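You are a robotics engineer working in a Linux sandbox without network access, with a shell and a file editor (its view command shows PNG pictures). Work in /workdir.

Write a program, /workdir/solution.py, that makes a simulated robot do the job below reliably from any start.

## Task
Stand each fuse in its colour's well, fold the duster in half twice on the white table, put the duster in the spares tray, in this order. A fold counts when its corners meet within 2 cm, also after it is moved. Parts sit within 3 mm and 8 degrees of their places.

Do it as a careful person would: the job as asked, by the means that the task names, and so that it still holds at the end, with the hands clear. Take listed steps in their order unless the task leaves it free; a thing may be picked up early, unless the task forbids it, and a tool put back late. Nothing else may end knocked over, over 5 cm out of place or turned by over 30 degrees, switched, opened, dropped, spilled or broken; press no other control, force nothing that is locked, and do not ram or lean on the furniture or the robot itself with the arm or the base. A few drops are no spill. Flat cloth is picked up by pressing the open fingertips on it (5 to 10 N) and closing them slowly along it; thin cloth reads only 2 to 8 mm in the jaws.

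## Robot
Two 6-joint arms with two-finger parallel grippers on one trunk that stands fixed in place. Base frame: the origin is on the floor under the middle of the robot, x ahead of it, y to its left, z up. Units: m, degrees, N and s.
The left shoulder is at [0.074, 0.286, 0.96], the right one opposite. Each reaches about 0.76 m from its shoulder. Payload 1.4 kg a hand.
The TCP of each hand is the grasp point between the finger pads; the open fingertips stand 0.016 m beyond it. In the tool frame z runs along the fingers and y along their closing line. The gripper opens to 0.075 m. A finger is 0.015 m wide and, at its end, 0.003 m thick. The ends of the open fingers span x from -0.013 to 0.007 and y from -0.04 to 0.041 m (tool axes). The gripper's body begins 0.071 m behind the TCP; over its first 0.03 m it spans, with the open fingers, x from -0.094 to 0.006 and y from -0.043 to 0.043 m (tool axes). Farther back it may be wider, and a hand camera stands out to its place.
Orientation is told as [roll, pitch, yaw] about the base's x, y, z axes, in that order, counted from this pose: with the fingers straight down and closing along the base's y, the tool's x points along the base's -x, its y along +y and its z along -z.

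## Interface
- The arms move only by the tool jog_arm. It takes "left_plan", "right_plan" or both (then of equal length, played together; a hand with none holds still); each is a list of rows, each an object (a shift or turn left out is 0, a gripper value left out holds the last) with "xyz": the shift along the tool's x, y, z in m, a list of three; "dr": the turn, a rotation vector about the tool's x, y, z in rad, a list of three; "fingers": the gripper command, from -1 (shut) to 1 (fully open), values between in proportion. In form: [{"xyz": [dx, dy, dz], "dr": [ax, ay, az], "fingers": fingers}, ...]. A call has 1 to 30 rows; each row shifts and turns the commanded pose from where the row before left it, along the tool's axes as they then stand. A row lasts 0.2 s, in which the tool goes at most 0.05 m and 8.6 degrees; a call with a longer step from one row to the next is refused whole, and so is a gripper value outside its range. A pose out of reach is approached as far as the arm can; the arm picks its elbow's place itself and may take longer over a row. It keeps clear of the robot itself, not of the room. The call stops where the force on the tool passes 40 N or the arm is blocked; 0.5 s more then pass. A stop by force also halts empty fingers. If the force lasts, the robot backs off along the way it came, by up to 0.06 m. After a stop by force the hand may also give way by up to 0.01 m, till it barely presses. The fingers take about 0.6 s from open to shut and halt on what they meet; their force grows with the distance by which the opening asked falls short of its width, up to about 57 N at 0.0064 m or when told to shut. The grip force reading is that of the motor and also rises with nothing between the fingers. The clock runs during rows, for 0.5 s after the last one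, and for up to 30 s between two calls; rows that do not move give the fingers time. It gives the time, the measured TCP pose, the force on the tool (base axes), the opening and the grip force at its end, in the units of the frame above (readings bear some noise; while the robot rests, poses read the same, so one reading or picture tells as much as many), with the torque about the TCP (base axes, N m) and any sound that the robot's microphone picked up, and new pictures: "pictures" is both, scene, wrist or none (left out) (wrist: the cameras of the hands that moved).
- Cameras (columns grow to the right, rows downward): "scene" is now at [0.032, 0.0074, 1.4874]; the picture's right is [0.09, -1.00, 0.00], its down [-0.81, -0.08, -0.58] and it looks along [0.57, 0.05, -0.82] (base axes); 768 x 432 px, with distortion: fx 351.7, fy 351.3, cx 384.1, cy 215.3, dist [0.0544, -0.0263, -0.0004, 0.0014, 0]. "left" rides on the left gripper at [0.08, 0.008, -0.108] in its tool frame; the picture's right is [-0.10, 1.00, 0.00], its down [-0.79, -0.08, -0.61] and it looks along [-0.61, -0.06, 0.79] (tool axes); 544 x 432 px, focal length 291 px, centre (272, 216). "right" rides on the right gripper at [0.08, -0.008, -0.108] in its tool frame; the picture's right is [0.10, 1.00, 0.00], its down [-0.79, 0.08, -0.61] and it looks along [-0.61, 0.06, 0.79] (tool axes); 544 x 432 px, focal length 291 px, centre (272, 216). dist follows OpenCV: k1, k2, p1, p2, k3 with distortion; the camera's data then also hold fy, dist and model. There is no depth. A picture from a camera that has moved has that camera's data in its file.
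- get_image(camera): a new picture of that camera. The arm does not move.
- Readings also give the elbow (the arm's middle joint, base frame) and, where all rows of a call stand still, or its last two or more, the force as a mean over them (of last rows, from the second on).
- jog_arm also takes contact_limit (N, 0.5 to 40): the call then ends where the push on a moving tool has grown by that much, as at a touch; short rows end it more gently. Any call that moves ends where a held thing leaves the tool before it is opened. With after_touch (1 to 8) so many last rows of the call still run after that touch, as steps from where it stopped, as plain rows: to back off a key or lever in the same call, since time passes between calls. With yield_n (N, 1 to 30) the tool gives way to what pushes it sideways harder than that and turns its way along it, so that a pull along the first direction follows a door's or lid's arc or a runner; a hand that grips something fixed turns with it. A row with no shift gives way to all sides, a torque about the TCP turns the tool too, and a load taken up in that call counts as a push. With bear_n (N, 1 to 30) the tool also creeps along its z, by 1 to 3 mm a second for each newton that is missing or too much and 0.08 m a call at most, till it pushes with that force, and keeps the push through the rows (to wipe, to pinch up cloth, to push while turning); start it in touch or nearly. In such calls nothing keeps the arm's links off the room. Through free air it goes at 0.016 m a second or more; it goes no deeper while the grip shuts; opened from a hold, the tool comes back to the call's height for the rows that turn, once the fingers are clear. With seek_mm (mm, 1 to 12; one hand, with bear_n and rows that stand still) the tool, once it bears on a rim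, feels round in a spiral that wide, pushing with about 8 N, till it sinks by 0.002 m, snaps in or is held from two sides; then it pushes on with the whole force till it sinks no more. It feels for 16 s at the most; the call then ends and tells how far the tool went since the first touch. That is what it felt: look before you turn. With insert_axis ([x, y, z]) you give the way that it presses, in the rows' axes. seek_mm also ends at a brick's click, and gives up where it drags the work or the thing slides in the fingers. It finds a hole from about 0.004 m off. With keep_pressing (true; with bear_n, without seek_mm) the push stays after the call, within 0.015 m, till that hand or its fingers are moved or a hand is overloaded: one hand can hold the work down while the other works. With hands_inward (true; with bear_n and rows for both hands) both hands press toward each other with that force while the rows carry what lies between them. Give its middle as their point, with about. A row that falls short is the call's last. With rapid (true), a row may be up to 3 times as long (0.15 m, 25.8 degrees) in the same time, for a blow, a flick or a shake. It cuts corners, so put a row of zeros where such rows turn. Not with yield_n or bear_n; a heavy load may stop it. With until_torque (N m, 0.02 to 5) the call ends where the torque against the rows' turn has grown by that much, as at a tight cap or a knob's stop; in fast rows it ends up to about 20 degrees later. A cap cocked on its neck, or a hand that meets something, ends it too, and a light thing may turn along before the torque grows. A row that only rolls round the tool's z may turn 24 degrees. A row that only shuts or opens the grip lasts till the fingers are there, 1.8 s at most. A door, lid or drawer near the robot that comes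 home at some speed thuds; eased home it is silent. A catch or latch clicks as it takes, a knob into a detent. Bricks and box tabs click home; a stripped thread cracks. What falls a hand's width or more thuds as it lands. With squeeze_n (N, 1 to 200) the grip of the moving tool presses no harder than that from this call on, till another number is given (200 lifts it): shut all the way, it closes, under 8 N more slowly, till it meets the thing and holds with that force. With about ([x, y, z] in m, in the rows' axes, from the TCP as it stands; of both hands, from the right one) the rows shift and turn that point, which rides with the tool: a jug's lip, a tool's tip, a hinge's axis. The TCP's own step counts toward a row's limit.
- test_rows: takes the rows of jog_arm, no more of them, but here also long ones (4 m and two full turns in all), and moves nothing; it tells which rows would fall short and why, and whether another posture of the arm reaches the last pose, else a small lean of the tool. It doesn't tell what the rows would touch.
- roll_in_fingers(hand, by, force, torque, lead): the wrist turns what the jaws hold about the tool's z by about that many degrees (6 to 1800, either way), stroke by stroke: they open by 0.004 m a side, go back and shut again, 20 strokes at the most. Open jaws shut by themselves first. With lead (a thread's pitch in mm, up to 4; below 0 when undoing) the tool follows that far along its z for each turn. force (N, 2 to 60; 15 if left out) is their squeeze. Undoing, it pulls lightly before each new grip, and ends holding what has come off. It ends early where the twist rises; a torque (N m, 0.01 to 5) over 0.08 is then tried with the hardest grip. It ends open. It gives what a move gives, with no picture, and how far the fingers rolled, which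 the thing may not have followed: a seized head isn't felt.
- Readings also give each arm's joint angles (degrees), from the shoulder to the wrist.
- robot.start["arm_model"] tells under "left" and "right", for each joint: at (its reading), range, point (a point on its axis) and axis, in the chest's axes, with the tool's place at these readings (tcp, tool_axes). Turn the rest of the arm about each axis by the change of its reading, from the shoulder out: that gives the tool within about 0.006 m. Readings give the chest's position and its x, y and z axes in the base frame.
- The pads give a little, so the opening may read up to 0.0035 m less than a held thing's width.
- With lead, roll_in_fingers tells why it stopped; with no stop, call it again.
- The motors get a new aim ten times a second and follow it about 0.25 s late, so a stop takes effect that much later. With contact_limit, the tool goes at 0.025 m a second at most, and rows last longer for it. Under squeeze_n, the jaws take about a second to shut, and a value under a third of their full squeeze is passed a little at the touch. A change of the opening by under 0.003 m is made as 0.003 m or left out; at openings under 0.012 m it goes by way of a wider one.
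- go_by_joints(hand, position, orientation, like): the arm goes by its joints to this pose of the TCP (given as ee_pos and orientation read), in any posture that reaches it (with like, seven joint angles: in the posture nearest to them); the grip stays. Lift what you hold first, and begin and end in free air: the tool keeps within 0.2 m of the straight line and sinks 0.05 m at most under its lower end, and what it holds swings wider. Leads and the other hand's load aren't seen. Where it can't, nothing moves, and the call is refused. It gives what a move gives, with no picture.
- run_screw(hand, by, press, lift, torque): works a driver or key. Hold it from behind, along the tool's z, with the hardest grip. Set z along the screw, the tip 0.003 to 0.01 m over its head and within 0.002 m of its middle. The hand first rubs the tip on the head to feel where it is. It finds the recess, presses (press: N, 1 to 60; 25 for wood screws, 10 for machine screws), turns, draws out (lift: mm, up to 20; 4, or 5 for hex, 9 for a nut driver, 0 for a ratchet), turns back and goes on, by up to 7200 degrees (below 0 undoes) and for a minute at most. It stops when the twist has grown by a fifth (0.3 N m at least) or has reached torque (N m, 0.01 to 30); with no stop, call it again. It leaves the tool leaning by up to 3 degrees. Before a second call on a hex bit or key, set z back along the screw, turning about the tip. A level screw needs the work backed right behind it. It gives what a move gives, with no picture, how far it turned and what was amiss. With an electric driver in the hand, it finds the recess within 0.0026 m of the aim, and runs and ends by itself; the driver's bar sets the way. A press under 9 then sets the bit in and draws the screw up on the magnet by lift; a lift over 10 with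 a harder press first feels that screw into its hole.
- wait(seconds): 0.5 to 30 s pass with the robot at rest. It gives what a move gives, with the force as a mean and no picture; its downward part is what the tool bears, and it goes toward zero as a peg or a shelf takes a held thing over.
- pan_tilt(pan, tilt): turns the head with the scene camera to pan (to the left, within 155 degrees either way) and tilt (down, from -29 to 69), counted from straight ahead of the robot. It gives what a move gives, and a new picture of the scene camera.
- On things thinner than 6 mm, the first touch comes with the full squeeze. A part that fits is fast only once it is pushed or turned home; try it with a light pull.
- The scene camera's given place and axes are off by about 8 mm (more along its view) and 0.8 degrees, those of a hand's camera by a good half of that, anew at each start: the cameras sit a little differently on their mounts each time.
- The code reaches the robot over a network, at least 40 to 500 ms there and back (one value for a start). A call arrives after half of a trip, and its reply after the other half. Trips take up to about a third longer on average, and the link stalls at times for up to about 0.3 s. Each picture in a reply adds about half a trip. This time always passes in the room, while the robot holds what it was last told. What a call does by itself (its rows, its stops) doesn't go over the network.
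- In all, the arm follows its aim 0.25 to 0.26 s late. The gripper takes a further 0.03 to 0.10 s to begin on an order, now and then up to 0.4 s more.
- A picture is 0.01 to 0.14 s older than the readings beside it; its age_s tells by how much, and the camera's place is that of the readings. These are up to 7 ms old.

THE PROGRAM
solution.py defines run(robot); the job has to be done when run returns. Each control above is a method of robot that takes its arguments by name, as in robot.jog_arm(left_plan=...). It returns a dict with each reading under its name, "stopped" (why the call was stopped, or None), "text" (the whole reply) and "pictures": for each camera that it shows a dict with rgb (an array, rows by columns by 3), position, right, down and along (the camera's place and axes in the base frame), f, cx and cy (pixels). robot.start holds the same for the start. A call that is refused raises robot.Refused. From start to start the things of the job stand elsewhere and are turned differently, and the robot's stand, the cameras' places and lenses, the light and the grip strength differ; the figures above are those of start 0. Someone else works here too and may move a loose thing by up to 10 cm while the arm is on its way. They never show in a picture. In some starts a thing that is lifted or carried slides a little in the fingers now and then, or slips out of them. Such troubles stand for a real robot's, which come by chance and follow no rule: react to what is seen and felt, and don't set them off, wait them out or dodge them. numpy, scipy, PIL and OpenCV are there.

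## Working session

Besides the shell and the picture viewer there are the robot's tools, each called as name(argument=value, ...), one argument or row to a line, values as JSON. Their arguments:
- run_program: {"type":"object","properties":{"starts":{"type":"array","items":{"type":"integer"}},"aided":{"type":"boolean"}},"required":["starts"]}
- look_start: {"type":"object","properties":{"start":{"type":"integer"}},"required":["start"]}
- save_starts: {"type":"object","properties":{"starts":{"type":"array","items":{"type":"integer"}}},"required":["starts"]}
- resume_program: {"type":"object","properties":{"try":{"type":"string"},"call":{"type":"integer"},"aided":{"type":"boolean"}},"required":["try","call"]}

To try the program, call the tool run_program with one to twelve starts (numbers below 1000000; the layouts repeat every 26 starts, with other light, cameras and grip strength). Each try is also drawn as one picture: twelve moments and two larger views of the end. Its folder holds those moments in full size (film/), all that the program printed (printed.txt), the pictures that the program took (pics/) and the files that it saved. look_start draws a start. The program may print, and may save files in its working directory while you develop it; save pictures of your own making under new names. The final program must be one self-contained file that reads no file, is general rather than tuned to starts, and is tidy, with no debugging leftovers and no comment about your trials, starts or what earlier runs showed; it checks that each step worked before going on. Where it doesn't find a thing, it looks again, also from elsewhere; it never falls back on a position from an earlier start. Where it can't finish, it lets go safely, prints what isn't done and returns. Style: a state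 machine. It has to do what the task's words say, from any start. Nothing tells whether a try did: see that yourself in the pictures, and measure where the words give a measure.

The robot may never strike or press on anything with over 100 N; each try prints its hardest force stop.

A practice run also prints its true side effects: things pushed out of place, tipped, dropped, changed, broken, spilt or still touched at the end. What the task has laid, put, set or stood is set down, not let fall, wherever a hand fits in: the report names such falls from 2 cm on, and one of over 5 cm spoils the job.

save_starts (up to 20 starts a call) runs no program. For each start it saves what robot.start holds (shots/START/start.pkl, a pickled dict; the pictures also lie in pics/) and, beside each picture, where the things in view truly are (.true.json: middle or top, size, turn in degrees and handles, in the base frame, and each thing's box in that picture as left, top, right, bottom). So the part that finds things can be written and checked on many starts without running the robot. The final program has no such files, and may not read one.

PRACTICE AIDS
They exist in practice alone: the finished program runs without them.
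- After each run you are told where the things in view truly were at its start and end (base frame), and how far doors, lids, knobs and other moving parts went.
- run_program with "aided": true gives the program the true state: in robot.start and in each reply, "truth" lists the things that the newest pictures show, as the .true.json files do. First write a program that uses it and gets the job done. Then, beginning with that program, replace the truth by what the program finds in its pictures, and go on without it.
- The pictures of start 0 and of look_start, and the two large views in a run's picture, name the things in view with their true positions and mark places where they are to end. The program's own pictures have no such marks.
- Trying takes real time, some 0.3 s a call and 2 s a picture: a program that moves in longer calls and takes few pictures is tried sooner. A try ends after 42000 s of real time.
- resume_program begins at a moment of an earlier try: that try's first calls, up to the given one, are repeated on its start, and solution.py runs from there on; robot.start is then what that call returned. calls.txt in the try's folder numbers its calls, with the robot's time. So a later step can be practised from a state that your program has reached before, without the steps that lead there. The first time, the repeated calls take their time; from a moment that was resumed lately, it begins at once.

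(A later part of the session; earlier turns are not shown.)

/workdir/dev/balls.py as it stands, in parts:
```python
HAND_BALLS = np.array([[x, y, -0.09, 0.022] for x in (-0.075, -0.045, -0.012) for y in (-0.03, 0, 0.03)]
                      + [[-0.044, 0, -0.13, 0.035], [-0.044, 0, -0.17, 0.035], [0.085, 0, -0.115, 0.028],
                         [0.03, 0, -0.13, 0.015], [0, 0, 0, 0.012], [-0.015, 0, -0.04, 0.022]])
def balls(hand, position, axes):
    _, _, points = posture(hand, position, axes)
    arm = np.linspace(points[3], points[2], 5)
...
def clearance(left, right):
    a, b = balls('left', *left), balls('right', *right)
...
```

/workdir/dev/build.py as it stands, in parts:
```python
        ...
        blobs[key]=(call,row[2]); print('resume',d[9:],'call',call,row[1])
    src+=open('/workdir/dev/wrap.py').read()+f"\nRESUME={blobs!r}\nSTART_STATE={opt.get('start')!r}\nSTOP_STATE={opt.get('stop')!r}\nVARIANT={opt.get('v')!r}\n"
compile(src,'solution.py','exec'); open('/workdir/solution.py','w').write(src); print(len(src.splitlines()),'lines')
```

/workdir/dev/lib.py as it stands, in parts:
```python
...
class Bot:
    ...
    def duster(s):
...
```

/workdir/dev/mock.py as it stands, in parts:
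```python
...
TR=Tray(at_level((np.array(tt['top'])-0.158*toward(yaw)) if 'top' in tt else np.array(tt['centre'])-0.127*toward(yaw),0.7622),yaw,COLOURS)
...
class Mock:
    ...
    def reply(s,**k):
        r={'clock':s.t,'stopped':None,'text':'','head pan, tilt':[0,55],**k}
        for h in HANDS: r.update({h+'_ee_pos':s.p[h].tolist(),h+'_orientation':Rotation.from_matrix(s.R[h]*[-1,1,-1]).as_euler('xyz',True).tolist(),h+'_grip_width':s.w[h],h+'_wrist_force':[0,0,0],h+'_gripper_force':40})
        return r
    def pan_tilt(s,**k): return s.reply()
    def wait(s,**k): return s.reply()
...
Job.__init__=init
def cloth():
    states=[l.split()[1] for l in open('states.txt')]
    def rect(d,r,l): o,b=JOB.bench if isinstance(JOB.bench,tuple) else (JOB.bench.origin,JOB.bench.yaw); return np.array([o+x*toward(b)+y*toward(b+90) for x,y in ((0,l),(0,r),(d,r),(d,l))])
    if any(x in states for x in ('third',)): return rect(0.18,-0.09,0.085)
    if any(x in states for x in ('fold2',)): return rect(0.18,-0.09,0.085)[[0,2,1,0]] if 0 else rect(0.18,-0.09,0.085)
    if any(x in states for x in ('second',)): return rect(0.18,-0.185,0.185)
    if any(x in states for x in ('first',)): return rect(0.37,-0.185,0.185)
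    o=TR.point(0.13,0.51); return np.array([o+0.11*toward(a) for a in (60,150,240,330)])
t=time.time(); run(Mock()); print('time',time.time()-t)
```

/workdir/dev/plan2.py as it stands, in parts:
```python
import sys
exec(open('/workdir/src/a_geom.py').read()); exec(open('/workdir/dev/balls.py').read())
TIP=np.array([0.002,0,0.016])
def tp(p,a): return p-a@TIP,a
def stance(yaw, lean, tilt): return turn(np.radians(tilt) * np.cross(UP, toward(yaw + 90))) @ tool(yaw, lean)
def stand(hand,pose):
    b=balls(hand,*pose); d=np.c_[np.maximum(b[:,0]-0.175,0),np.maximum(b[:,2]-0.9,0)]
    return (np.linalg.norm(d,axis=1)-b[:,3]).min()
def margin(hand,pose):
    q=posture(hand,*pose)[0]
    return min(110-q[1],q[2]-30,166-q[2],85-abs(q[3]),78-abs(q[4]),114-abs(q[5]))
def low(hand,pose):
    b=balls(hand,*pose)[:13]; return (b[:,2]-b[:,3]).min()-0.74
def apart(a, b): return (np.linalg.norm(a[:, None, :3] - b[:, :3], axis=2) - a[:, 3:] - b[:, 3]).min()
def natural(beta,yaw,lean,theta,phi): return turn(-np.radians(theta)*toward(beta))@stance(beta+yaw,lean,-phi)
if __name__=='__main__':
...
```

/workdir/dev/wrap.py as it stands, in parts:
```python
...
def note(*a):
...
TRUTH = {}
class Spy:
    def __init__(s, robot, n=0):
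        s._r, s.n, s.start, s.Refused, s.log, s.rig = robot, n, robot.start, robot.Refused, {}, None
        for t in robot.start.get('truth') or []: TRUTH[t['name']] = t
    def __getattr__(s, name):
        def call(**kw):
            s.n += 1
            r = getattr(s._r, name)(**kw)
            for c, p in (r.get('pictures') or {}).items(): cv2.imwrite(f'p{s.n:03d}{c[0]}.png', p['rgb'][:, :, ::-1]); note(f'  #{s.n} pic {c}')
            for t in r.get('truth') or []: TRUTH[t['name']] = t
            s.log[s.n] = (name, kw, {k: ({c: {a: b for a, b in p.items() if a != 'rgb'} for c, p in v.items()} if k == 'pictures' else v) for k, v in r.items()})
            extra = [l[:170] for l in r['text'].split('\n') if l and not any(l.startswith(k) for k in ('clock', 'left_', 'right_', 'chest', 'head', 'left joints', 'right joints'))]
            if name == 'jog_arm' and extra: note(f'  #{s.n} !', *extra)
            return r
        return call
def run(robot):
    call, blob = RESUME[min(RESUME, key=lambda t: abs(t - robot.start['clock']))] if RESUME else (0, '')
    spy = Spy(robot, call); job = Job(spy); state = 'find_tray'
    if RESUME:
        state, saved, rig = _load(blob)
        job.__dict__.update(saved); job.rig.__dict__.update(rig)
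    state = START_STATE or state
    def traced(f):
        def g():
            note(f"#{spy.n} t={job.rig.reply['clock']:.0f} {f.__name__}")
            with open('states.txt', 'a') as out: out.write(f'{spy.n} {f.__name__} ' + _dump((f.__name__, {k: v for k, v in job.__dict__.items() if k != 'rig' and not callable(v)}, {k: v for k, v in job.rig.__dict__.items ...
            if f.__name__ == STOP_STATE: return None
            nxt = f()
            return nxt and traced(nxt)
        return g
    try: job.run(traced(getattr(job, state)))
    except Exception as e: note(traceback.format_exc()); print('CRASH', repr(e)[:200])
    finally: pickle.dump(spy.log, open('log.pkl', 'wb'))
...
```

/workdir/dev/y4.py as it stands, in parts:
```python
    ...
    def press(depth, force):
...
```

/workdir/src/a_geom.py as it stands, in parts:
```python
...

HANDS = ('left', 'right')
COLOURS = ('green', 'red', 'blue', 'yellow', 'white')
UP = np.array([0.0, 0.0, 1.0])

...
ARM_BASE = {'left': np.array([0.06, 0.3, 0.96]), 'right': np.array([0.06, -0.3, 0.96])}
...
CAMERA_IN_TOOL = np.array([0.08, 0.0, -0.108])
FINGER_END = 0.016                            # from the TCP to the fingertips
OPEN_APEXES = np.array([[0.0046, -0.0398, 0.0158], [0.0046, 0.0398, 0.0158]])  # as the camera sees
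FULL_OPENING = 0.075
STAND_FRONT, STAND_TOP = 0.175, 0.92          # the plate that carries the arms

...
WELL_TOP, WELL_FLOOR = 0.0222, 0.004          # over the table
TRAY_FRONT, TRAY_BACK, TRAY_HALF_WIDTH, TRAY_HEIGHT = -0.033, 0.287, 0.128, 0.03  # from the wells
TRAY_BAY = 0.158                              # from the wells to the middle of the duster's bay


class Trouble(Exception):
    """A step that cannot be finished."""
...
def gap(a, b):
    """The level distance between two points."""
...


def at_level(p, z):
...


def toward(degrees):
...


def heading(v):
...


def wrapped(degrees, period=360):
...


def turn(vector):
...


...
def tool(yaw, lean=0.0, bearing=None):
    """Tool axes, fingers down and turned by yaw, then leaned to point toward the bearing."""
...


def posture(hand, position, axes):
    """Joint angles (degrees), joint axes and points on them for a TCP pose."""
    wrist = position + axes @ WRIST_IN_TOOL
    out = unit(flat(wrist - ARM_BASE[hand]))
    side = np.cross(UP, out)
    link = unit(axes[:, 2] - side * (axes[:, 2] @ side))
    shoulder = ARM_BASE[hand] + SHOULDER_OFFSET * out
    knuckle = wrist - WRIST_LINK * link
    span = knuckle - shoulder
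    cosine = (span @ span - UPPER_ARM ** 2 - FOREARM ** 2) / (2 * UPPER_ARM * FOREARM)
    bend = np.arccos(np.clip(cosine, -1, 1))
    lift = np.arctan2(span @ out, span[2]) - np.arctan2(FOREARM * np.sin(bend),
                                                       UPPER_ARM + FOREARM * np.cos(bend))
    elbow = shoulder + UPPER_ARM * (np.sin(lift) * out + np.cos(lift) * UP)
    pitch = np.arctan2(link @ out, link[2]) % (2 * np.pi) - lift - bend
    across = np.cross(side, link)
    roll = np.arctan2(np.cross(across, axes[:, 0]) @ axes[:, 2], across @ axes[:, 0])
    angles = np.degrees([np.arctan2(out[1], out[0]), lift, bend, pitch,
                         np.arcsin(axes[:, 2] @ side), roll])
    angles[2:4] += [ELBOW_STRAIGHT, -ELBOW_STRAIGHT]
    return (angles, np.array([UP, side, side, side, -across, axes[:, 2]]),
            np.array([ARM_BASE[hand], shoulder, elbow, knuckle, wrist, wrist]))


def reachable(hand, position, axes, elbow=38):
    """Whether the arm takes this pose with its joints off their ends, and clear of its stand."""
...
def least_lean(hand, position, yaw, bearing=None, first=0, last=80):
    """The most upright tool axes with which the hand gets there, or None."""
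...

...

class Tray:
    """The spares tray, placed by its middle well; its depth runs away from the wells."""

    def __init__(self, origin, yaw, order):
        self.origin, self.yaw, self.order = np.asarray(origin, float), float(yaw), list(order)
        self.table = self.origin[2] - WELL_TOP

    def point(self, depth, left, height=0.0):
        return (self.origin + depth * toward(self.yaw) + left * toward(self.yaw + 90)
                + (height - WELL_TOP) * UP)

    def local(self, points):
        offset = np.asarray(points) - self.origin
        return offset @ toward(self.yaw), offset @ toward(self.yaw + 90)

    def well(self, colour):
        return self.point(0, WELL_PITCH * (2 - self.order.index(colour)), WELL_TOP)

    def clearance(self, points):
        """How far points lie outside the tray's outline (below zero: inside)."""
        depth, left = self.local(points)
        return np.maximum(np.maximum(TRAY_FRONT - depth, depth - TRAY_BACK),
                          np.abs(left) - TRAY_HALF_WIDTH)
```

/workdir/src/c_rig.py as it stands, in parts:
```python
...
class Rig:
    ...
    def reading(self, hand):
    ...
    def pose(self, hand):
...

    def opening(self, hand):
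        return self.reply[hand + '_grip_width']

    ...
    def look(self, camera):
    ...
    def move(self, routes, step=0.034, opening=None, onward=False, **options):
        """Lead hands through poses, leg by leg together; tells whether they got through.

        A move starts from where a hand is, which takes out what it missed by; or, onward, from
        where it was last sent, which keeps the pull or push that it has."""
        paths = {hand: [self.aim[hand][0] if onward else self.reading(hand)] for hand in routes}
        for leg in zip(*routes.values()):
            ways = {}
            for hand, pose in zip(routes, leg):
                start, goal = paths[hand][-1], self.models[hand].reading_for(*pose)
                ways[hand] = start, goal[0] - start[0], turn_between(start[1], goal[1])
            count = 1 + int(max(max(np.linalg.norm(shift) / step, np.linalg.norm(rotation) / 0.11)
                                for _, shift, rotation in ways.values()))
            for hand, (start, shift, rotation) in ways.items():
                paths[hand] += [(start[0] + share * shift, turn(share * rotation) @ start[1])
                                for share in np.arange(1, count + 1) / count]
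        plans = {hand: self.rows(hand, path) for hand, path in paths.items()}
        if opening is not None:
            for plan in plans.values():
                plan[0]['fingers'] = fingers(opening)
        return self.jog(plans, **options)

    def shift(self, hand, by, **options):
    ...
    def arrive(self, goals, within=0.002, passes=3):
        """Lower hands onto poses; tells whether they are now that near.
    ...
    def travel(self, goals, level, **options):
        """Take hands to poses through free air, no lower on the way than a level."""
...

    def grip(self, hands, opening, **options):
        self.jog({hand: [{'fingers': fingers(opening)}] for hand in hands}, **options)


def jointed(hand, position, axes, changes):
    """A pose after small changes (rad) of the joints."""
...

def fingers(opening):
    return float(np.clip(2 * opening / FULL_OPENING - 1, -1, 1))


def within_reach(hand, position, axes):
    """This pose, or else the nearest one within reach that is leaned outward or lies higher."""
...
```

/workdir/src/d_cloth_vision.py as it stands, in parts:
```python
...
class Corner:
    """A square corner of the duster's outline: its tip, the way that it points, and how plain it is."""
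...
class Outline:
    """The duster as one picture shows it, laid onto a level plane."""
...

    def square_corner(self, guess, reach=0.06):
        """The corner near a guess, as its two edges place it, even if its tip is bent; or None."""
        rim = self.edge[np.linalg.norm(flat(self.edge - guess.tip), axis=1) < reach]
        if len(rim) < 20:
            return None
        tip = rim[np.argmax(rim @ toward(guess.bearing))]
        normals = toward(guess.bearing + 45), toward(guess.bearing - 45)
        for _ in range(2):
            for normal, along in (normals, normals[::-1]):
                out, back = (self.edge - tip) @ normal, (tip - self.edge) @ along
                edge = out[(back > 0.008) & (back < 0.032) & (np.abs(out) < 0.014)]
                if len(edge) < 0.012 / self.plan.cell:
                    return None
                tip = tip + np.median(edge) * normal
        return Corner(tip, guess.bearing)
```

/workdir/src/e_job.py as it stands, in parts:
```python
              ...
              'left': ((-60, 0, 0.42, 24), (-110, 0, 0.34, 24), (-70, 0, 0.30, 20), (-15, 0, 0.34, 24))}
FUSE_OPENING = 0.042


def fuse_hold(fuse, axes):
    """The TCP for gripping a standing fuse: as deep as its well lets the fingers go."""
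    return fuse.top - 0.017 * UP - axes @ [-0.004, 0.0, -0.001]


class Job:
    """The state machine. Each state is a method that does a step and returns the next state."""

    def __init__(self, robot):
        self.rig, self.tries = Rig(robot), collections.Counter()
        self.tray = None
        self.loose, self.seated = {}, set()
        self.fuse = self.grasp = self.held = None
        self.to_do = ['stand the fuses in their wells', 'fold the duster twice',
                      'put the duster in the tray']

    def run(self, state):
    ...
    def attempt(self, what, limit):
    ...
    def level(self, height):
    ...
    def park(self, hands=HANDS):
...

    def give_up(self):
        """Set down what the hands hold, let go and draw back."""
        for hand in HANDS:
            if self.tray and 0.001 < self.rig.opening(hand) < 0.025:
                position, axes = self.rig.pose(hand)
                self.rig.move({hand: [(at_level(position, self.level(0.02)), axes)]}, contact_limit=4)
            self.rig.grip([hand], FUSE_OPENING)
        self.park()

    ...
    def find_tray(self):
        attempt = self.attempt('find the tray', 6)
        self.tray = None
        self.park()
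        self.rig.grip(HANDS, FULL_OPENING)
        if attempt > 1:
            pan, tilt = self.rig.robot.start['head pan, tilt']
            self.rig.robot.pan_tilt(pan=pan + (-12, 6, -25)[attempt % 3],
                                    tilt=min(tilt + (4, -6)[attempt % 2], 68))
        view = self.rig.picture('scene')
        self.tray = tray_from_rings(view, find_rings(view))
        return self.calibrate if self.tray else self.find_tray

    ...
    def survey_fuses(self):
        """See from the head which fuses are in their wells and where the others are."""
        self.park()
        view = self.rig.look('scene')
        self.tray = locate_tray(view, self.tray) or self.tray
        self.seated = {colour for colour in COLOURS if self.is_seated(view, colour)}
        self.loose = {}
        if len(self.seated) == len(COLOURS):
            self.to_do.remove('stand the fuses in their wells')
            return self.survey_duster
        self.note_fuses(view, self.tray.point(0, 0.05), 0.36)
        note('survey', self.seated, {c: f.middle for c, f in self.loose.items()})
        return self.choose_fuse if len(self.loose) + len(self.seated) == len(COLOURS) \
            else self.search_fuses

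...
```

View /tmp/a.png

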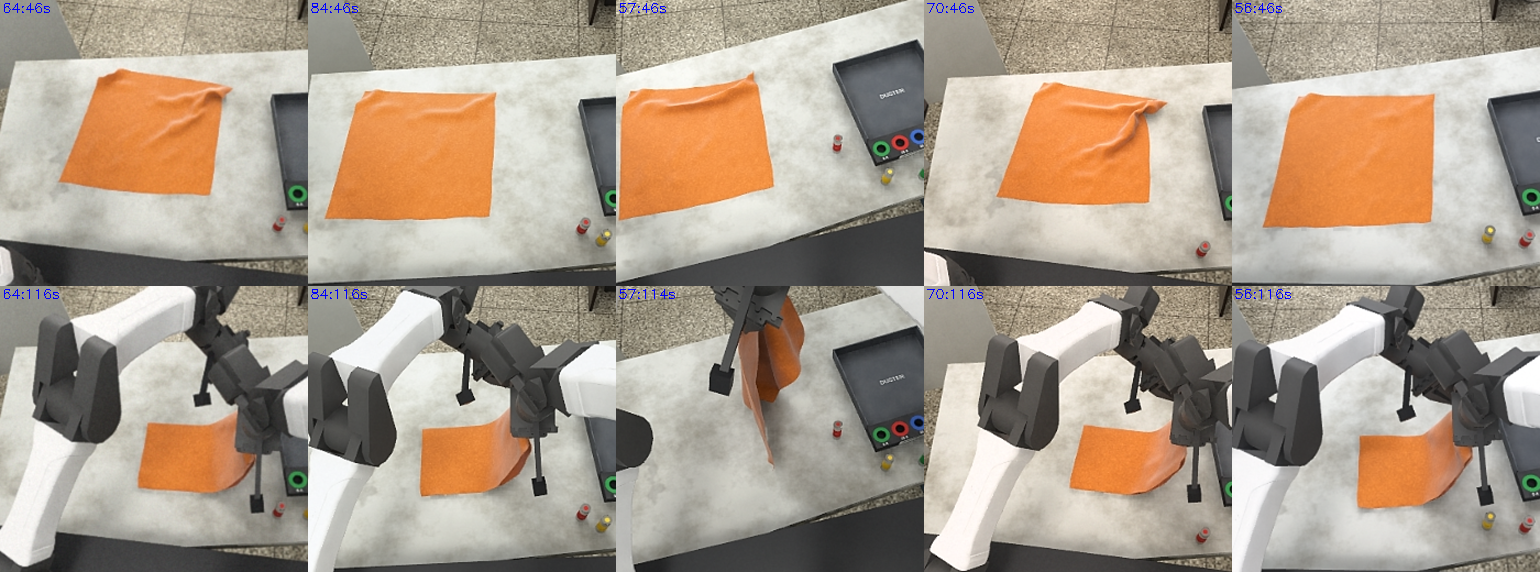

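```bash
cd /workdir && cp -r src /tmp/src_036 && python - <<'E'
import re
p='src/a_geom.py'; s=open(p).read()
s=re.sub(r'def least_lean.*?return None\n\n\n','',s,flags=re.S)
s=s.replace("""FINGER_END = 0.016                            # from the TCP to the fingertips
""","""FINGERTIPS = np.array([0.002, 0.0, 0.016])
""")
s=s.replace("""HANDS = ('left', 'right')
""","""HANDS = ('left', 'right')
SIDE = {'left': 1, 'right': -1}
""")
s=s.replace("""STAND_FRONT, STAND_TOP""","""JOINT_STIFFNESS = np.array([80.0, 80, 80, 40, 10, 10])      # N m per rad
STAND_FRONT, STAND_TOP""",1)
s=s.replace("""middle of the duster's bay
""","""middle of the duster's bay
BAY_HALF, BAY_FLOOR = 0.123, 0.004
DUSTER_SIDE, LAYER = 0.37, 0.002
""")
s=s.replace('''def posture(hand''','''def stance(yaw, lean, tilt):
    """Tool axes that are leaned to point ahead, with the wrist then tilted over to the left."""
    return turn(-np.radians(tilt) * toward(yaw)) @ tool(yaw, lean)


def tips_at(point, axes):
    """The pose that has the fingertips at a point."""
    return point - axes @ FINGERTIPS, axes


def posture(hand''',1)
s=s.replace('''class Tray:
    """The spares tray, placed by its middle well; its depth runs away from the wells."""

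    def __init__(self, origin, yaw, order):
        self.origin, self.yaw, self.order = np.asarray(origin, float), float(yaw), list(order)
        self.table = self.origin[2] - WELL_TOP

    def point(self, depth, left, height=0.0):
        return (self.origin + depth * toward(self.yaw) + left * toward(self.yaw + 90)
                + (height - WELL_TOP) * UP)

    def local(self, points):
        offset = np.asarray(points) - self.origin
        return offset @ toward(self.yaw), offset @ toward(self.yaw + 90)
''','''class Frame:
    """A place with a heading; points are told by how far ahead, to the left and up they lie."""

    def __init__(self, origin, yaw):
        self.origin, self.yaw = np.asarray(origin, float), float(yaw)

    def point(self, depth, left, height=0.0):
        return self.origin + depth * toward(self.yaw) + left * toward(self.yaw + 90) + height * UP

    def local(self, points):
        offset = np.asarray(points) - self.origin
        return offset @ toward(self.yaw), offset @ toward(self.yaw + 90)


class Tray(Frame):
    """The spares tray, placed by its middle well; heights count from the table."""

    def __init__(self, origin, yaw, order):
        super().__init__(origin, yaw)
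        self.order, self.table = list(order), self.origin[2] - WELL_TOP

    def point(self, depth, left, height=0.0):
        return super().point(depth, left, height - WELL_TOP)
''')
open(p,'w').write(s)

p='src/c_rig.py'; s=open(p).read()
s=s.replace('''    def opening(self, hand):''','''    def fingertips(self, hand):
        position, axes = self.pose(hand)
        return position + axes @ FINGERTIPS

    def opening(self, hand):''')
s=s.replace('''        where it was last sent, which keeps the pull or push that it has."""
        paths = {hand: [self.aim[hand][0] if onward else self.reading(hand)] for hand in routes}
        for leg in zip(*routes.values()):
            ways = {}
''','''        where it was last sent, which keeps the pull or push that it has. The jaws take on an
        opening at the start, or one for each leg."""
        paths = {hand: [self.aim[hand][0] if onward else self.reading(hand)] for hand in routes}
        first_rows = [0]
        for leg in zip(*routes.values()):
            ways = {}
''')
s=s.replace('''                                for _, shift, rotation in ways.values()))
''','''                                for _, shift, rotation in ways.values()))
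            first_rows.append(first_rows[-1] + count)
''')
s=s.replace('''            for plan in plans.values():
                plan[0]['fingers'] = fingers(opening)
''','''            for plan in plans.values():
                for row, width in zip(first_rows, np.atleast_1d(opening)):
                    plan[row]['fingers'] = fingers(width)
''')
s=s.replace('''    def grip(self, hands''','''    def press(self, spots, force):
        """Press fingertips on spots (point, axes); gives how much higher they rest, or None."""
        above = {hand: tips_at(point + 0.016 * UP, axes) for hand, (point, axes) in spots.items()}
        self.move({hand: [pose] for hand, pose in above.items()}, step=0.02)
        self.arrive(above, passes=2)
        if any(np.linalg.norm(self.pose(hand)[0] - above[hand][0]) > 0.01 for hand in spots):
            return None
        rises = dict.fromkeys(spots, 0.0)
        for _ in range(3):
            self.move({hand: [pressing(hand, point + rises[hand] * UP, axes, force)]
                       for hand, (point, axes) in spots.items()}, step=0.006, onward=True)
            before, rises = rises, {hand: self.fingertips(hand)[2] - spots[hand][0][2] for hand in spots}
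            note('   pressed', {h: (np.round(1e3 * (self.fingertips(h) - spots[h][0]), 1),
                                    self.reply[h + '_wrist_force'][2]) for h in spots})
            if all(abs(rises[hand] - before[hand]) < 0.003 for hand in spots):
                break
        return rises

    def grip(self, hands''')
s=s.replace('''def fingers(opening):''','''def pressing(hand, point, axes, force):
    """The pose to ask for, so that the soft joints press the fingertips straight down on a point."""
    position, _ = tips_at(point, axes)
    _, joints, points = posture(hand, position, axes)
    torques = np.cross(joints, point - points) @ (-force * UP)
    return jointed(hand, position, axes, torques / JOINT_STIFFNESS)


def fingers(opening):''')
open(p,'w').write(s)

p='src/d_cloth_vision.py'; s=open(p).read()
s=s.replace('''                if len(edge) < 0.012 / self.plan.cell:
                    return None
                tip = tip + np.median(edge) * normal
        return Corner(tip, guess.bearing)
''','''                if len(edge) < 0.012 / self.plan.cell:
                    return None
                tip = tip + np.median(edge) * normal
                scatters.append(np.median(np.abs(edge - np.median(edge))))
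        return Corner(tip, guess.bearing) if max(scatters[2:]) < 0.003 else None

    def farthest(self, bearing):
        return Corner(self.rim[np.argmax(self.rim @ toward(bearing))], bearing)

    def box(self, yaw):
        """The rectangle that fits, turned near to a yaw: its near right corner, depth and width."""
        yaw += wrapped(cv2.minAreaRect(self.rim[:, :2].astype(np.float32))[2] - yaw, 90)
        middle = Frame(self.plan.points[self.mask].mean(0), yaw)
        local = middle.local(self.rim)
        (near, far), (right, left) = [
            [np.median(out[(way * out > 0) & (np.abs(along) <= 0.7 * np.abs(along).max())])
             for way in (-1, 1)] for out, along in (local, local[::-1])]
        return Frame(middle.point(near, right), yaw), far - near, left - right


class Pinch:
    """A way of taking flat cloth: one fingertip pins it down while the outer one sweeps in to it.

    outer is 1 for the finger on the hand's left, -1 for the other, and 0 if both are to sweep."""
    OPENING, FORCE = 0.052, 7

    def __init__(self, hand, pin, yaw, outer, layers=1, least_lean=0):
        self.pin, self.yaw, self.outer, self.layers = pin + layers * LAYER * UP, yaw, outer, layers
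        for self.lean in range(least_lean, 51, 2):
            spots = self.spot(self.OPENING), self.spot(self.OPENING, 0.025), self.spot(0.02)
            if all(reachable(hand, *tips_at(*spot), elbow=30) for spot in spots):
                break

    def spot(self, opening, rise=0.0):
        """The point between the fingertips, and axes tilted to keep the outer one on the table."""
        span = opening + 0.0046
        tilt = min(np.degrees(self.layers * LAYER / span) - 1, 6 + 4.5 * self.layers)
        axes = stance(self.yaw, self.lean, self.outer * tilt)
        return self.pin + self.outer * axes[:, 1] * span / 2 + rise * UP, axes
''')
s=s.replace("""        normals = toward(guess.bearing + 45), toward(guess.bearing - 45)
""","""        normals, scatters = (toward(guess.bearing + 45), toward(guess.bearing - 45)), []
""").replace("def square_corner(self, guess, reach=0.06)","def square_corner(self, guess, reach=0.045)")
open(p,'w').write(s.rstrip('\n')+'\n\n\n')

p='src/e_job.py'; s=open(p).read()
s=s.replace("""        self.fuse = self.grasp = self.held = None
""","""        self.fuse = self.grasp = self.held = None
        self.bench = self.place = self.duster = self.corners = self.pinches = None
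        self.felt, self.folds = {}, 0
""").replace("return self.survey_duster","return self.choose_places")
open(p,'w').write(s)
E
grep -n FINGER_END src/*.py
cat > src/f_cloth_job.py <<'E'
    # ------------------------------------------------------------------------ handling cloth

    def holds_cloth(self, hands=HANDS):
        return all(0.0012 < self.rig.opening(hand) < 0.016 for hand in hands)

    def close_look(self, hand, guess, height=0.0):
        """A corner of the duster as a hand's own camera places it, or None."""
        guess = Corner(at_level(guess.tip, self.felt[hand] + height), guess.bearing)
        corner = Outline(self.rig.look(hand), guess.tip, 0.12, 0.001).square_corner(guess)
        note('  corner', hand, corner and (np.round(1e3 * corner.tip, 1), np.round(1e3 * (corner.tip - guess.tip))))
        return corner

    def hover(self, pinches, height=0.06):
        self.rig.travel({hand: within_reach(hand, *tips_at(*pinch.spot(Pinch.OPENING, height)))
                         for hand, pinch in pinches.items()},
                        self.level(height + 0.04), opening=Pinch.OPENING)

    def approach(self, corners, plan, height=0.0):
        """Hover over corners and see them from close by; gives the pinches planned for them."""
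        self.hover({hand: plan(hand, corner) for hand, corner in corners.items()})
        seen = {hand: self.close_look(hand, corner, height) for hand, corner in corners.items()}
        return {hand: plan(hand, seen[hand]) for hand in seen} if all(seen.values()) else None

    def pinch_up(self, pinches):
        """Press the open fingertips down and close them slowly; tells whether they hold cloth."""
        rig = self.rig
        rises = rig.press({hand: pinch.spot(Pinch.OPENING) for hand, pinch in pinches.items()},
                          Pinch.FORCE)
        if rises is None:
            return False
        for hand, pinch in pinches.items():
            pinch.pin = pinch.pin + rises[hand] * UP
            self.felt[hand] = pinch.pin[2] - pinch.layers * LAYER
        widths = np.linspace(Pinch.OPENING, 0.015, 8)[1:]
        rig.move({hand: [pressing(hand, *pinch.spot(width), Pinch.FORCE) for width in [*widths, 0.004]]
                  for hand, pinch in pinches.items()}, opening=[*widths, 0], onward=True)
        for hand in pinches:
            if rig.opening(hand) > 0.009 or rig.reply[hand + '_gripper_force'] < 30:
                rig.grip([hand], 0)
        note('   closed', {h: (round(1e3 * rig.opening(h), 1), p.lean, np.round(1e3 * (rig.fingertips(h) - p.pin)))
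                           for h, p in pinches.items()})
        return self.holds_cloth(pinches)

    def lead(self, spots, **options):
        """Lead each hand's fingertips through its spots (point, axes), as near as they reach."""
        return self.rig.move({hand: [within_reach(hand, *tips_at(*spot)) for spot in way]
                              for hand, way in spots.items()}, **options)

    def sweep(self, path, yaws, step):
        """Lead both hands abreast over the bench: path gives depth, half their span and height."""
        self.lead({hand: [(self.bench.point(depth, side * half, height), tool(yaws[hand]))
                          for depth, half, height in path] for hand, side in SIDE.items()}, step=step)

    def let_go(self, hands=HANDS, opening=0.06):
        """Open the fingers and lift them off the cloth."""
        rig = self.rig
        rig.grip(hands, opening)
        self.lead({hand: [(rig.fingertips(hand) + rise * UP, rig.pose(hand)[1]) for rise in (0.002, 0.06)]
                   for hand in hands}, step=0.012, onward=True)

    def drop_step(self):
        """Lower whatever cloth is held onto the table and let go, to begin anew from how it lies."""
        rig = self.rig
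        low = {hand: [(at_level(rig.fingertips(hand), self.level(0.03)), rig.pose(hand)[1])]
               for hand in HANDS if self.holds_cloth([hand])}
        if low:
            self.lead(low, step=0.02)
        self.let_go()
        return self.survey_duster

    # -------------------------------------------------------------------------------- duster

    def choose_places(self):
        """Choose the bench (the middle of the near edge of the spread duster), and the place for
        the second fold (the near right corner of the strip): both near, but well on the table."""
        def on_table(point):
            return self.tray.local(point)[0] > TABLE_EDGE + 0.02

        benches = [Frame([x, y, self.tray.table], yaw) for x, y, yaw in itertools.product(
            np.arange(0.3, 0.45, 0.005), np.arange(0.18, 0.3, 0.01), range(2, 16, 2))]
        self.bench = min((bench for bench in benches if on_table(bench.point(0, -0.19)) and min(
            self.tray.clearance(bench.point(depth, -0.19)) for depth in (0, 0.18, 0.3)) > 0.05),
            key=lambda bench: bench.origin @ [1, 0.5, 0] + 0.001 * bench.yaw, default=None)
        corners = np.linspace([0.33, 0.055, self.tray.table], [0.42, 0.12, self.tray.table], 19)
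        self.place = next((Frame(corner, 10) for corner in corners if on_table(corner)), None)
        if not (self.bench and self.place):
            raise Trouble('there is no room within reach to fold the duster')
        note('bench', self.bench.origin, self.bench.yaw, self.place.origin)
        self.felt = dict.fromkeys(HANDS, self.tray.table)
        return self.survey_duster

    def survey_duster(self):
        """See from the head how the duster lies, and so whether the last step has worked."""
        self.park(['left'])
        self.park()
        outline = Outline(self.rig.look('scene'), self.bench.point(0.2, -0.1), 0.6)
        if outline.area < 0.008:
            self.turn_head(self.attempt('find the duster', 5))
            return self.survey_duster
        self.duster, depth, width = outline.box(self.place.yaw)
        whole = abs(outline.area / (depth * width) - 1) < 0.08
        note('survey', self.duster.origin, self.duster.yaw, 'size', depth, width, outline.area / (depth * width))
        self.corners = {hand: outline.farthest(self.duster.yaw + 135 * SIDE[hand]) for hand in HANDS}
        halved = [abs(size - DUSTER_SIDE / 2) < 0.025 for size in (depth, width)]
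        long = abs(gap(*[corner.tip for corner in self.corners.values()]) - DUSTER_SIDE) < 0.025
        if self.folds == 2 and whole and all(halved):
            inside = self.tray.clearance(outline.rim).max() < 0.01
            return self.finish if inside else self.pinch_square
        if self.folds and whole and halved[0] and long:
            return self.place_strip
        self.folds = 0
        if depth > 0.28 and long:
            return self.pinch_edge
        self.corners = dict(zip(HANDS, sorted(outline.corners()[:2], key=lambda c: -c.tip[1])))
        return self.pinch_heap

    def pinch_heap(self):
        """Take the two corners that lie plainest."""
        def plan(hand, corner):
            ahead = heading(corner.tip - ARM_BASE[hand])
            return Pinch(hand, corner.inside(0.024), ahead + wrapped(corner.bearing - ahead, 90), 0)

        self.attempt('spread the duster', 6)
        if len(self.corners) < 2:
            raise Trouble('no two corners of the duster lie free')
        self.pinches = self.approach(self.corners, plan)
        return self.spread if self.pinches and self.pinch_up(self.pinches) else self.drop_step

    def spread(self):
        """Let the duster hang from its corners, and lay it down away from the robot."""
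        yaws, halfway = {}, {}
        for hand, pinch in self.pinches.items():
            swing = wrapped(self.bench.yaw + 45 * SIDE[hand] - self.corners[hand].bearing)
            yaws[hand] = np.clip(pinch.yaw + swing, -110, 125)
            halfway[hand] = (pinch.yaw + yaws[hand]) / 2
        self.lead({hand: [pinch.spot(0, 0.025)] for hand, pinch in self.pinches.items()},
                  step=0.012, onward=True)
        self.sweep([(0.16, 0.13, 0.16)], halfway, 0.03)
        if not self.holds_cloth():
            return self.drop_step
        self.sweep([(0.12, 0.15, 0.3), (0.06, 0.16, 0.39), (0, 0.16, 0.39)], yaws, 0.03)
        self.sweep(np.r_[np.linspace((0.01, 0.162, 0.35), (0.3, 0.162, 0.08), 7), [(0.32, 0.162, 0.03)]],
                   yaws, 0.022)
        self.let_go()
        return self.survey_duster

    def pinch_edge(self):
        """Take the near corners of the spread duster."""
        def plan(hand, corner):
            return Pinch(hand, corner.inside(EDGE_PINCH[hand]), corner.bearing - 90 * SIDE[hand], SIDE[hand])

        self.attempt('make the first fold', 6)
        self.pinches = self.approach(self.corners, plan)
        return self.lay_half if self.pinches and self.pinch_up(self.pinches) else self.drop_step

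    def lay_half(self):
        """Let the duster hang, and lay its lower half down with the free edge toward the robot."""
        yaws = {hand: self.bench.yaw + 45 * SIDE[hand] for hand in HANDS}
        self.lead({hand: [(pinch.pin + 0.025 * UP, tool(pinch.yaw, pinch.lean))]
                   for hand, pinch in self.pinches.items()}, step=0.012, onward=True)
        if not self.holds_cloth():
            return self.drop_step
        self.sweep([(0.03, 0.16, 0.15), (0, 0.166, 0.3), (-0.06, 0.166, 0.38)], yaws, 0.03)
        self.sweep(np.r_[[(-0.04, 0.166, 0.36)], np.linspace((0.05, 0.166, 0.325), (0.27, 0.166, 0.11), 6)],
                   yaws, 0.022)
        return self.fold_back if self.holds_cloth() else self.drop_step

    def fold_back(self):
        """The first fold: bring the held corners back onto the free ones."""
        def spots(corners, *stages):
            return {hand: [(at_level(corner.inside(0.036), self.felt[hand] + height)
                            + (short + FIRST_SHORT[hand]) * toward(yaw), tool(yaw + 45 * SIDE[hand]))
                           for short, height in stages] for hand, corner in corners.items()}

        outline = Outline(self.rig.look('scene'), self.bench.point(0.1, 0), 0.35)
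        if outline.area < 0.03:
            return self.drop_step
        left, right = (outline.farthest(self.bench.yaw + 135 * SIDE[hand]).tip for hand in HANDS)
        yaw, middle = heading(left - right) - 90, (left + right) / 2
        note('laid', middle, yaw, gap(left, right))
        if abs(gap(left, right) - DUSTER_SIDE) > 0.035 or gap(middle, self.bench.origin) > 0.16:
            return self.drop_step
        free = {hand: Corner(Frame(middle, yaw).point(0, side * DUSTER_SIDE / 2), yaw + 135 * side)
                for hand, side in SIDE.items()}
        self.lead(spots(free, (0.165, 0.13), (0.12, 0.13), (0.08, 0.11)), step=0.016)
        seen = {}
        for stage in (0.035, 0.07), (0.02, 0.055), (0.05, 0.075):
            self.lead(spots(free, stage), step=0.014)
            seen = {hand: seen.get(hand) or self.close_look(hand, free[hand]) for hand in HANDS}
            if all(seen.values()):
                break
        free = {hand: seen[hand] or free[hand] for hand in HANDS}
        self.set_down(spots(free, (0, 0.04), (0, 0.028)), FULL_OPENING)
        self.folds = 1
        return self.survey_duster

    def set_down(self, spots, opening):
        """Lead the held cloth to the last of its spots with care, and let go there."""
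        self.lead({hand: way[:-1] for hand, way in spots.items()}, step=0.012)
        self.rig.arrive({hand: within_reach(hand, *tips_at(*way[-1])) for hand, way in spots.items()},
                        passes=2)
        note('   aimed', {h: np.round(1e3 * self.rig.fingertips(h), 1) for h in spots}, peek(self, spots))
        self.let_go(list(spots), opening)
        note('   released', peek(self, spots))

    def place_strip(self):
        """Slide the strip, under a fingertip at each end, to where both hands reach its right end."""
        def plan(hand, corner):
            return Pinch(hand, corner.inside(0.05), corner.bearing - 90 * SIDE[hand], 0, 2)

        rig = self.rig
        self.attempt('make the second fold', 6)
        starts = self.approach(self.corners, plan, LAYER)
        if not starts:
            return self.survey_duster
        rig.grip(HANDS, 0)
        rises = rig.press({hand: start.spot(0) for hand, start in starts.items()}, 4)
        if rises is None:
            return self.drop_step
        span = gap(starts['left'].pin, starts['right'].pin)
        ends = {hand: Pinch(hand, at_level(self.place.point(0.03, 0.036 + span * (hand == 'left')),
                                           starts[hand].pin[2] + rises[hand]),
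                            self.place.yaw + 45 * SIDE[hand], 0, 0) for hand in HANDS}
        rig.move({hand: [pressing(hand, *end.spot(0), 4)] for hand, end in ends.items()},
                 step=0.008, onward=True)
        self.let_go(opening=0)
        note('   placed', peek(self, ['left']))
        return self.pinch_strip

    def pinch_strip(self):
        """Take the strip's right end: its two corners in the right hand, its crease in the left."""
        def by_corners(hand, corner):
            return Pinch(hand, at_level(corner.inside(STACK_PINCH), self.felt[hand]), yaw - 45, -1, 2, STACK_LEAN)

        def by_crease(hand, corner):
            pin = Frame(corner.tip, yaw).point(-CREASE_INSET, CREASE_PINCH)
            return Pinch(hand, at_level(pin, self.felt[hand]), yaw + CREASE_YAW, -1, 2)

        place, yaw = self.place, self.place.yaw
        right = self.approach({'right': Corner(place.origin, yaw - 135)}, by_corners, LAYER)
        if not (right and self.pinch_up(right)):
            return self.drop_step
        note('   stack', peek(self, ['right']))
        self.lead({'right': [(right['right'].pin + 0.008 * UP, stance(yaw - 45, STACK_LEAN, -52))]},
                  step=0.01, onward=True)
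        self.lead({'left': [(place.point(0.19, 0.25, 0.08), tool(yaw))]})
        left = self.approach({'left': Corner(place.point(0.18, 0), yaw - 45)}, by_crease, 3 * LAYER)
        if not (left and self.pinch_up(left)):
            return self.drop_step
        note('   crease', peek(self, ['left']))
        self.pinches = {**left, **right}
        return self.fold_over

    def fold_over(self):
        """The second fold: lift the right end, which draws the strip along, and turn it over."""
        def spots(origins, *stages):
            """Each stage: how far left and up, the left hand's swing (1 to -1) and tilt, and the right hand's stance."""
            return {hand: [(Frame(origins[hand], yaw).point(0, left, height),
                            stance(yaw + swing * CREASE_YAW, lean, tilt) if hand == 'left' else stance(yaw + right[0], *right[1:]))
                           for left, height, swing, tilt, right in stages] for hand in HANDS}

        def landings(corners):
            return {hand: at_level(Frame(corner.tip, yaw).point(*LANDING[hand]), self.felt[hand])
                    for hand, corner in corners.items()}

        yaw, lean = self.place.yaw, self.pinches['left'].lean
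        pins = {hand: pinch.pin for hand, pinch in self.pinches.items()}
        self.lead(spots(pins, (0, 0.035, 1, 15, (-42, 28, -35)), (-0.01, 0.095, 0.5, 35, (-25, 38, -20)),
                        (-0.03, 0.145, 0, 40, (0, 42, -10)), (-0.07, 0.155, 0, 40, (0, 42, -10))),
                  step=0.014, onward=True)
        outline = Outline(self.rig.look('scene'), self.place.point(0.1, 0.1), 0.25)
        if outline.area < 0.015 or not self.holds_cloth():
            return self.drop_step
        stack = outline.farthest(yaw + 135)
        fixed = {'right': stack, 'left': Corner(Frame(stack.tip, yaw).point(0.18, 0), yaw + 45)}
        self.lead(spots(landings(fixed), (-0.11, 0.135, -0.5, 40, (25, 42, 0))), step=0.014)
        seen = {}
        for left, height in (-0.05, 0.085), (-0.03, 0.065), (-0.07, 0.1):
            self.lead(spots(landings(fixed), (left, height, -1, 40, (45, LOOK_LEAN, 5))), step=0.014)
            seen = {hand: seen.get(hand) or self.close_look(hand, fixed[hand], 2 * LAYER) for hand in HANDS}
            if all(seen.values()):
                break
        fixed = {hand: seen[hand] or fixed[hand] for hand in HANDS}
        self.set_down(spots(landings(fixed), (-0.005, LAND_Z + 0.012, -1, 35, LAND_STANCE), (0, LAND_Z, -1, 35, LAND_STANCE)), 0.06)
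        self.folds = 2
        return self.survey_duster

    def pinch_square(self):
        """Take the folded duster by the middle of its right edge, which is the second crease."""
        def plan(hand, corner):
            pin = Frame(at_level(corner.tip, self.felt[hand]), self.duster.yaw).point(0.092, SQUARE_PINCH)
            lean = Pinch(hand, self.tray.point(TRAY_BAY, 0.1, 0.02), self.tray.yaw, 0).lean
            return Pinch(hand, pin, self.duster.yaw, -1, 4, min(lean, 24))

        self.attempt('put the duster in the tray', 5)
        self.hover({'right': Pinch('right', self.duster.point(0.03, 0.02), self.duster.yaw, 0)})
        corner = self.close_look('right', Corner(self.duster.origin, self.duster.yaw - 135), 3 * LAYER)
        if not corner:
            return self.survey_duster
        self.pinches = {'right': plan('right', corner)}
        self.hover(self.pinches, 0.03)
        return self.stow if self.pinch_up(self.pinches) else self.drop_step

    def stow(self):
        """Draw the duster along the table, over the tray's rim and into its bay."""
        tray, pinch = self.tray, self.pinches['right']
        depth, left = tray.local(pinch.pin)
        path = ((depth, left - 0.005, 0.025), (TRAY_BAY + 0.15 * (TRAY_BAY - depth), min(left - 0.04, 0.2), STOW_Z - 0.02),
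                (TRAY_BAY + 0.1 * (TRAY_BAY - depth), 0.15, STOW_Z), (TRAY_BAY, 0.07, STOW_Z),
                (TRAY_BAY, 0, 0.05), (TRAY_BAY, -0.05, 0.032), (TRAY_BAY, -0.058, 0.028))
        way = [(tray.point(*point), stance(tray.yaw, pinch.lean, -35)) for point in path]
        self.lead({'right': way[:3]}, step=0.012, onward=True)
        note('   rim', peek(self, ['right', 'scene']))
        self.set_down({'right': way[3:]}, 0.04)
        return self.survey_duster

    def finish(self):
        self.to_do.clear()
E
python - <<'E'
p='/workdir/src/e_job.py'; s=open(p).read()
s=s.replace("""FUSE_OPENING = 0.042
""","""FUSE_OPENING = 0.042
TABLE_EDGE = -0.137
EDGE_PINCH = {'left': 0.045, 'right': 0.034}
FIRST_SHORT = {'left': 0.0, 'right': 0.002}
STACK_PINCH, STACK_LEAN = 0.047, 24
CREASE_PINCH, CREASE_INSET, CREASE_YAW = 0.045, 0.022, 0
LANDING = {'left': (-0.022, -0.042), 'right': (0.028, -0.06)}
LAND_Z, LAND_STANCE, LOOK_LEAN = 0.034, (45, 38, 18), 32
SQUARE_PINCH, STOW_Z = 0.042, 0.08
""")
s=s.replace('''        if attempt > 1:
            pan, tilt = self.rig.robot.start['head pan, tilt']
            self.rig.robot.pan_tilt(pan=pan + (-12, 6, -25)[attempt % 3],
                                    tilt=min(tilt + (4, -6)[attempt % 2], 68))
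''','''        if attempt > 1:
            self.turn_head(attempt)
''')
s=s.replace('''    def give_up(self):''','''    def turn_head(self, attempt):
        """Look another way, differently at each attempt."""
        pan, tilt = self.rig.robot.start['head pan, tilt']
        self.rig.robot.pan_tilt(pan=pan + (-20, 10, -8)[attempt % 3],
                                tilt=min(tilt + (4, -6)[attempt % 2], 68))

    def give_up(self):''')
open(p,'w').write(s.rstrip('\n')+'\n\n')
p='/workdir/dev/wrap.py'; s=open(p).read()
s=s.replace("""            for t in r.get('truth') or []: TRUTH[t['name']] = t
            s.log""","""            for t in r.get('truth') or []:
                TRUTH[t['name']] = t
                if t['name'] == 'duster' and s.job.place: truth_note(s.job.place.yaw if s.job.folds else s.job.bench.yaw)
            s.log""")
s=s.replace("""class Spy:""","""def truth_note(b):
    t = TRUTH['duster']; c = np.array(t['own_corners']); M = np.array([toward(b), toward(b + 90), UP])
    rel = lambda i, j: np.round(1e3 * M @ (c[i] - c[j])).astype(int)
    note('TRUTH', np.round(1e3 * (c - [0, 0, 0.74])).astype(int), 'top', round(1e3 * (t.get('top_z') - 0.74)), '| 0-3', rel(0, 3), '1-2', rel(1, 2), '2-3', rel(2, 3), 'spread', round(1e3 * max(np.linalg.norm(a - b) for a in c for b in c)))
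def peek(job, cams):
    for c in cams: job.rig.look(c)
    return ''
class Spy:""")
s=s.replace("job = Job(spy); state = 'find_tray'","""job = spy.job = Job(spy); state = 'find_tray'
    if 'TABLE' in globals():
        import os, re
        m = re.search(r'start(\\d+)', os.getcwd()); v = TABLE[int(m[1]) % len(TABLE) if m else 0]; globals().update(v); note('variant', v)""")
open(p,'w').write(s)
E
cat > dev/w1.py <<'E'
def survey_fuses(self): return self.choose_places
Job.survey_fuses = survey_fuses
def pinch_heap(self, old=Job.pinch_heap): return old(self) if self.tries['spread the duster'] < 2 and not self.tries['make the first fold'] else None
Job.pinch_heap = pinch_heap
TABLE = [dict(), dict(CREASE_YAW=15, STOW_Z=0.06), dict(STACK_PINCH=0.04, STOW_Z=0.1)]
E
grep -h "^cwd\|^variant" runs/036_start64/trace.txt
python - <<'E'
p='/workdir/dev/mock.py'; s=open(p).read()
a=s.index('def cloth():'); b=s.index('t=time.time()')
s=s[:a]+'''def cloth():
    states=[l.split()[1] for l in open('states.txt')]
    def rect(F,d,r,l,n=0): return np.array([F.point(x,y) for x,y in ((n,l),(n,r),(d,r),(d,l))])
    if 'stow' in states: return rect(JOB.tray,0.25,-0.09,0.09,0.065)
    if 'fold_over' in states: return rect(JOB.place,0.18,0.025,0.21)
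    if 'pinch_strip' in states: return rect(JOB.place,0.18,0,0.37)
    if 'fold_back' in states: return rect(JOB.bench,0.22,-0.185,0.185,0.04)
    if 'spread' in states: return rect(JOB.bench,0.39,-0.165,0.205,0.02)
    o=TR.point(0.13,0.51); R=turn(np.radians(TR.yaw-9)*UP)
    return np.array([o+R@[x,y,0] for x,y in ((0.104,0.122),(-0.12,-0.01),(-0.016,-0.102),(0.2,-0.045))])
exec(open('/workdir/dev/balls.py').read())
'''+s[b:]
s=s.replace("""        for h in HANDS:
            rows=k.get(h+'_plan',[]); assert len(rows)<=30
            for row in rows:""","""        least=1
        for i,h in itertools.product(range(31),HANDS):
            rows=k.get(h+'_plan',[]); assert len(rows)<=30
            if h=='left' and 0<i<=max(len(k.get(g+'_plan',[])) for g in HANDS): least=min(least,clearance(*[(s.p[g],s.R[g]) for g in HANDS]))
            if i==30 and h=='left' and least<0.06: note('   CLEARANCE',round(1e3*least))
            for row in rows[i:i+1]:""")
open(p,'w').write(s)
E
python dev/build.py extra=w1 && for s in 12 23 8; do python dev/mock.py $s c; grep -E "^#|unreach|CLEAR|Error|line |bench|closed|None" /tmp/mock/trace.txt | cut -c1-150 | awk '/unreach/{n++; if(n>1)next} !/unreach/{if(n>1)print "   x" n; n=0} {print}' | sed -n '/choose_places/,$p' | tr -s ' ' | tr '\n' ';' | cut -c1-2500; echo; done
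```

```text
variant 64 {}
1669 lines
The job is done.
time 5.331250190734863
#28 t=37 choose_places;bench [0.3 0.18 0.7406] 2 [0.33 0.055 0.7406];#28 t=37 survey_duster;#29 t=37 pinch_heap; CLEARANCE 56; CLEARANCE 59; CLEARANCE 58; closed {left: (4, 16, [2 -1 0]), right: (4, 12, [1 1 -0])};#36 t=57 spread; CLEARANCE 58;#42 t=79 survey_duster;#45 t=86 pinch_edge; closed {left: (4, 0, [-2 2 -0]), right: (4, 0, [-2 -1 -0])};#52 t=105 lay_half;#55 t=122 fold_back;#68 t=134 survey_duster;#71 t=140 place_strip;#83 t=163 pinch_strip; closed {right: (4, 24, [-0 -1 -1])}; CLEARANCE 54; CLEARANCE 52; CLEARANCE 46; CLEARANCE 45; closed {left: (4, 0, [1 -4 -2])};#99 t=180 fold_over; CLEARANCE 44; CLEARANCE 58; CLEARANCE 49; CLEARANCE 52; CLEARANCE 55; CLEARANCE 58; CLEARANCE 57;#113 t=199 survey_duster; CLEARANCE 57;#116 t=207 pinch_square; closed {right: (4, 10, [2 -2 -3])};#124 t=217 stow;#133 t=229 survey_duster;#135 t=232 finish;

The job is done.
time 5.563196659088135
#28 t=38 choose_places;bench [0.315 0.18 0.7417] 14 [0.35 0.0694 0.7417];#28 t=38 survey_duster;#29 t=38 pinch_heap; CLEARANCE 52; CLEARANCE 52; CLEARANCE 51; CLEARANCE 49; CLEARANCE 49; closed {left: (4, 0, [1 -0 0]), right: (4, 40, [3 2 -0])};#36 t=60 spread; CLEARANCE 49; CLEARANCE 53; unreachable left [0.3676 0.3568 1.0285] [3 2 92 83 1 113]; x24;#42 t=84 survey_duster; unreachable left [0.5889 0.4115 0.878] [8 72 14 94 0 118]; x2;#45 t=94 pinch_edge; closed {left: (4, 0, [-3 1 -0]), right: (4, 0, [-1 -2 -0])};#52 t=113 lay_half;#55 t=130 fold_back;#68 t=142 survey_duster;#71 t=149 place_strip;#83 t=174 pinch_strip; closed {right: (4, 24, [-0 -1 -1])}; CLEARANCE 53; CLEARANCE 52; CLEARANCE 47; unreachable left [0.4975 0.1336 0.7564] [-22 87 14 88 13 -33]; CLEARANCE 46; closed {left: (4, 0, [1 -4 -2])};#99 t=190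 fold_over; CLEARANCE 44; CLEARANCE 58; CLEARANCE 49; CLEARANCE 51; CLEARANCE 53; CLEARANCE 55; CLEARANCE 55;#113 t=210 survey_duster; CLEARANCE 55;#116 t=218 pinch_square; closed {right: (4, 24, [3 -2 -3])};#123 t=229 stow;#133 t=243 survey_duster;#135 t=247 finish;

The job is done.
time 5.43981146812439
#28 t=38 choose_places;bench [0.3 0.18 0.7414] 10 [0.33 0.055 0.7414];#28 t=38 survey_duster;#29 t=38 pinch_heap; closed {left: (4, 0, [1 0 0]), right: (4, 36, [1 3 -0])};#36 t=61 spread;#42 t=85 survey_duster;#45 t=93 pinch_edge; closed {left: (4, 0, [-6 -2 -0]), right: (4, 0, [-3 -1 -0])};#54 t=115 lay_half;#57 t=132 fold_back;#70 t=144 survey_duster;#73 t=151 place_strip;#85 t=175 pinch_strip; closed {right: (4, 24, [-0 -1 -1])}; CLEARANCE 53; CLEARANCE 52; CLEARANCE 46; CLEARANCE 45; closed {left: (4, 0, [1 -4 -2])};#101 t=192 fold_over; CLEARANCE 44; CLEARANCE 57; CLEARANCE 48; CLEARANCE 51; CLEARANCE 53; CLEARANCE 56; CLEARANCE 55;#115 t=212 survey_duster; CLEARANCE 54;#118 t=219 pinch_square; closed {right: (4, 14, [3 -2 -3])};#126 t=230 stow;#136 t=243 survey_duster;#138 t=246 finish;
```

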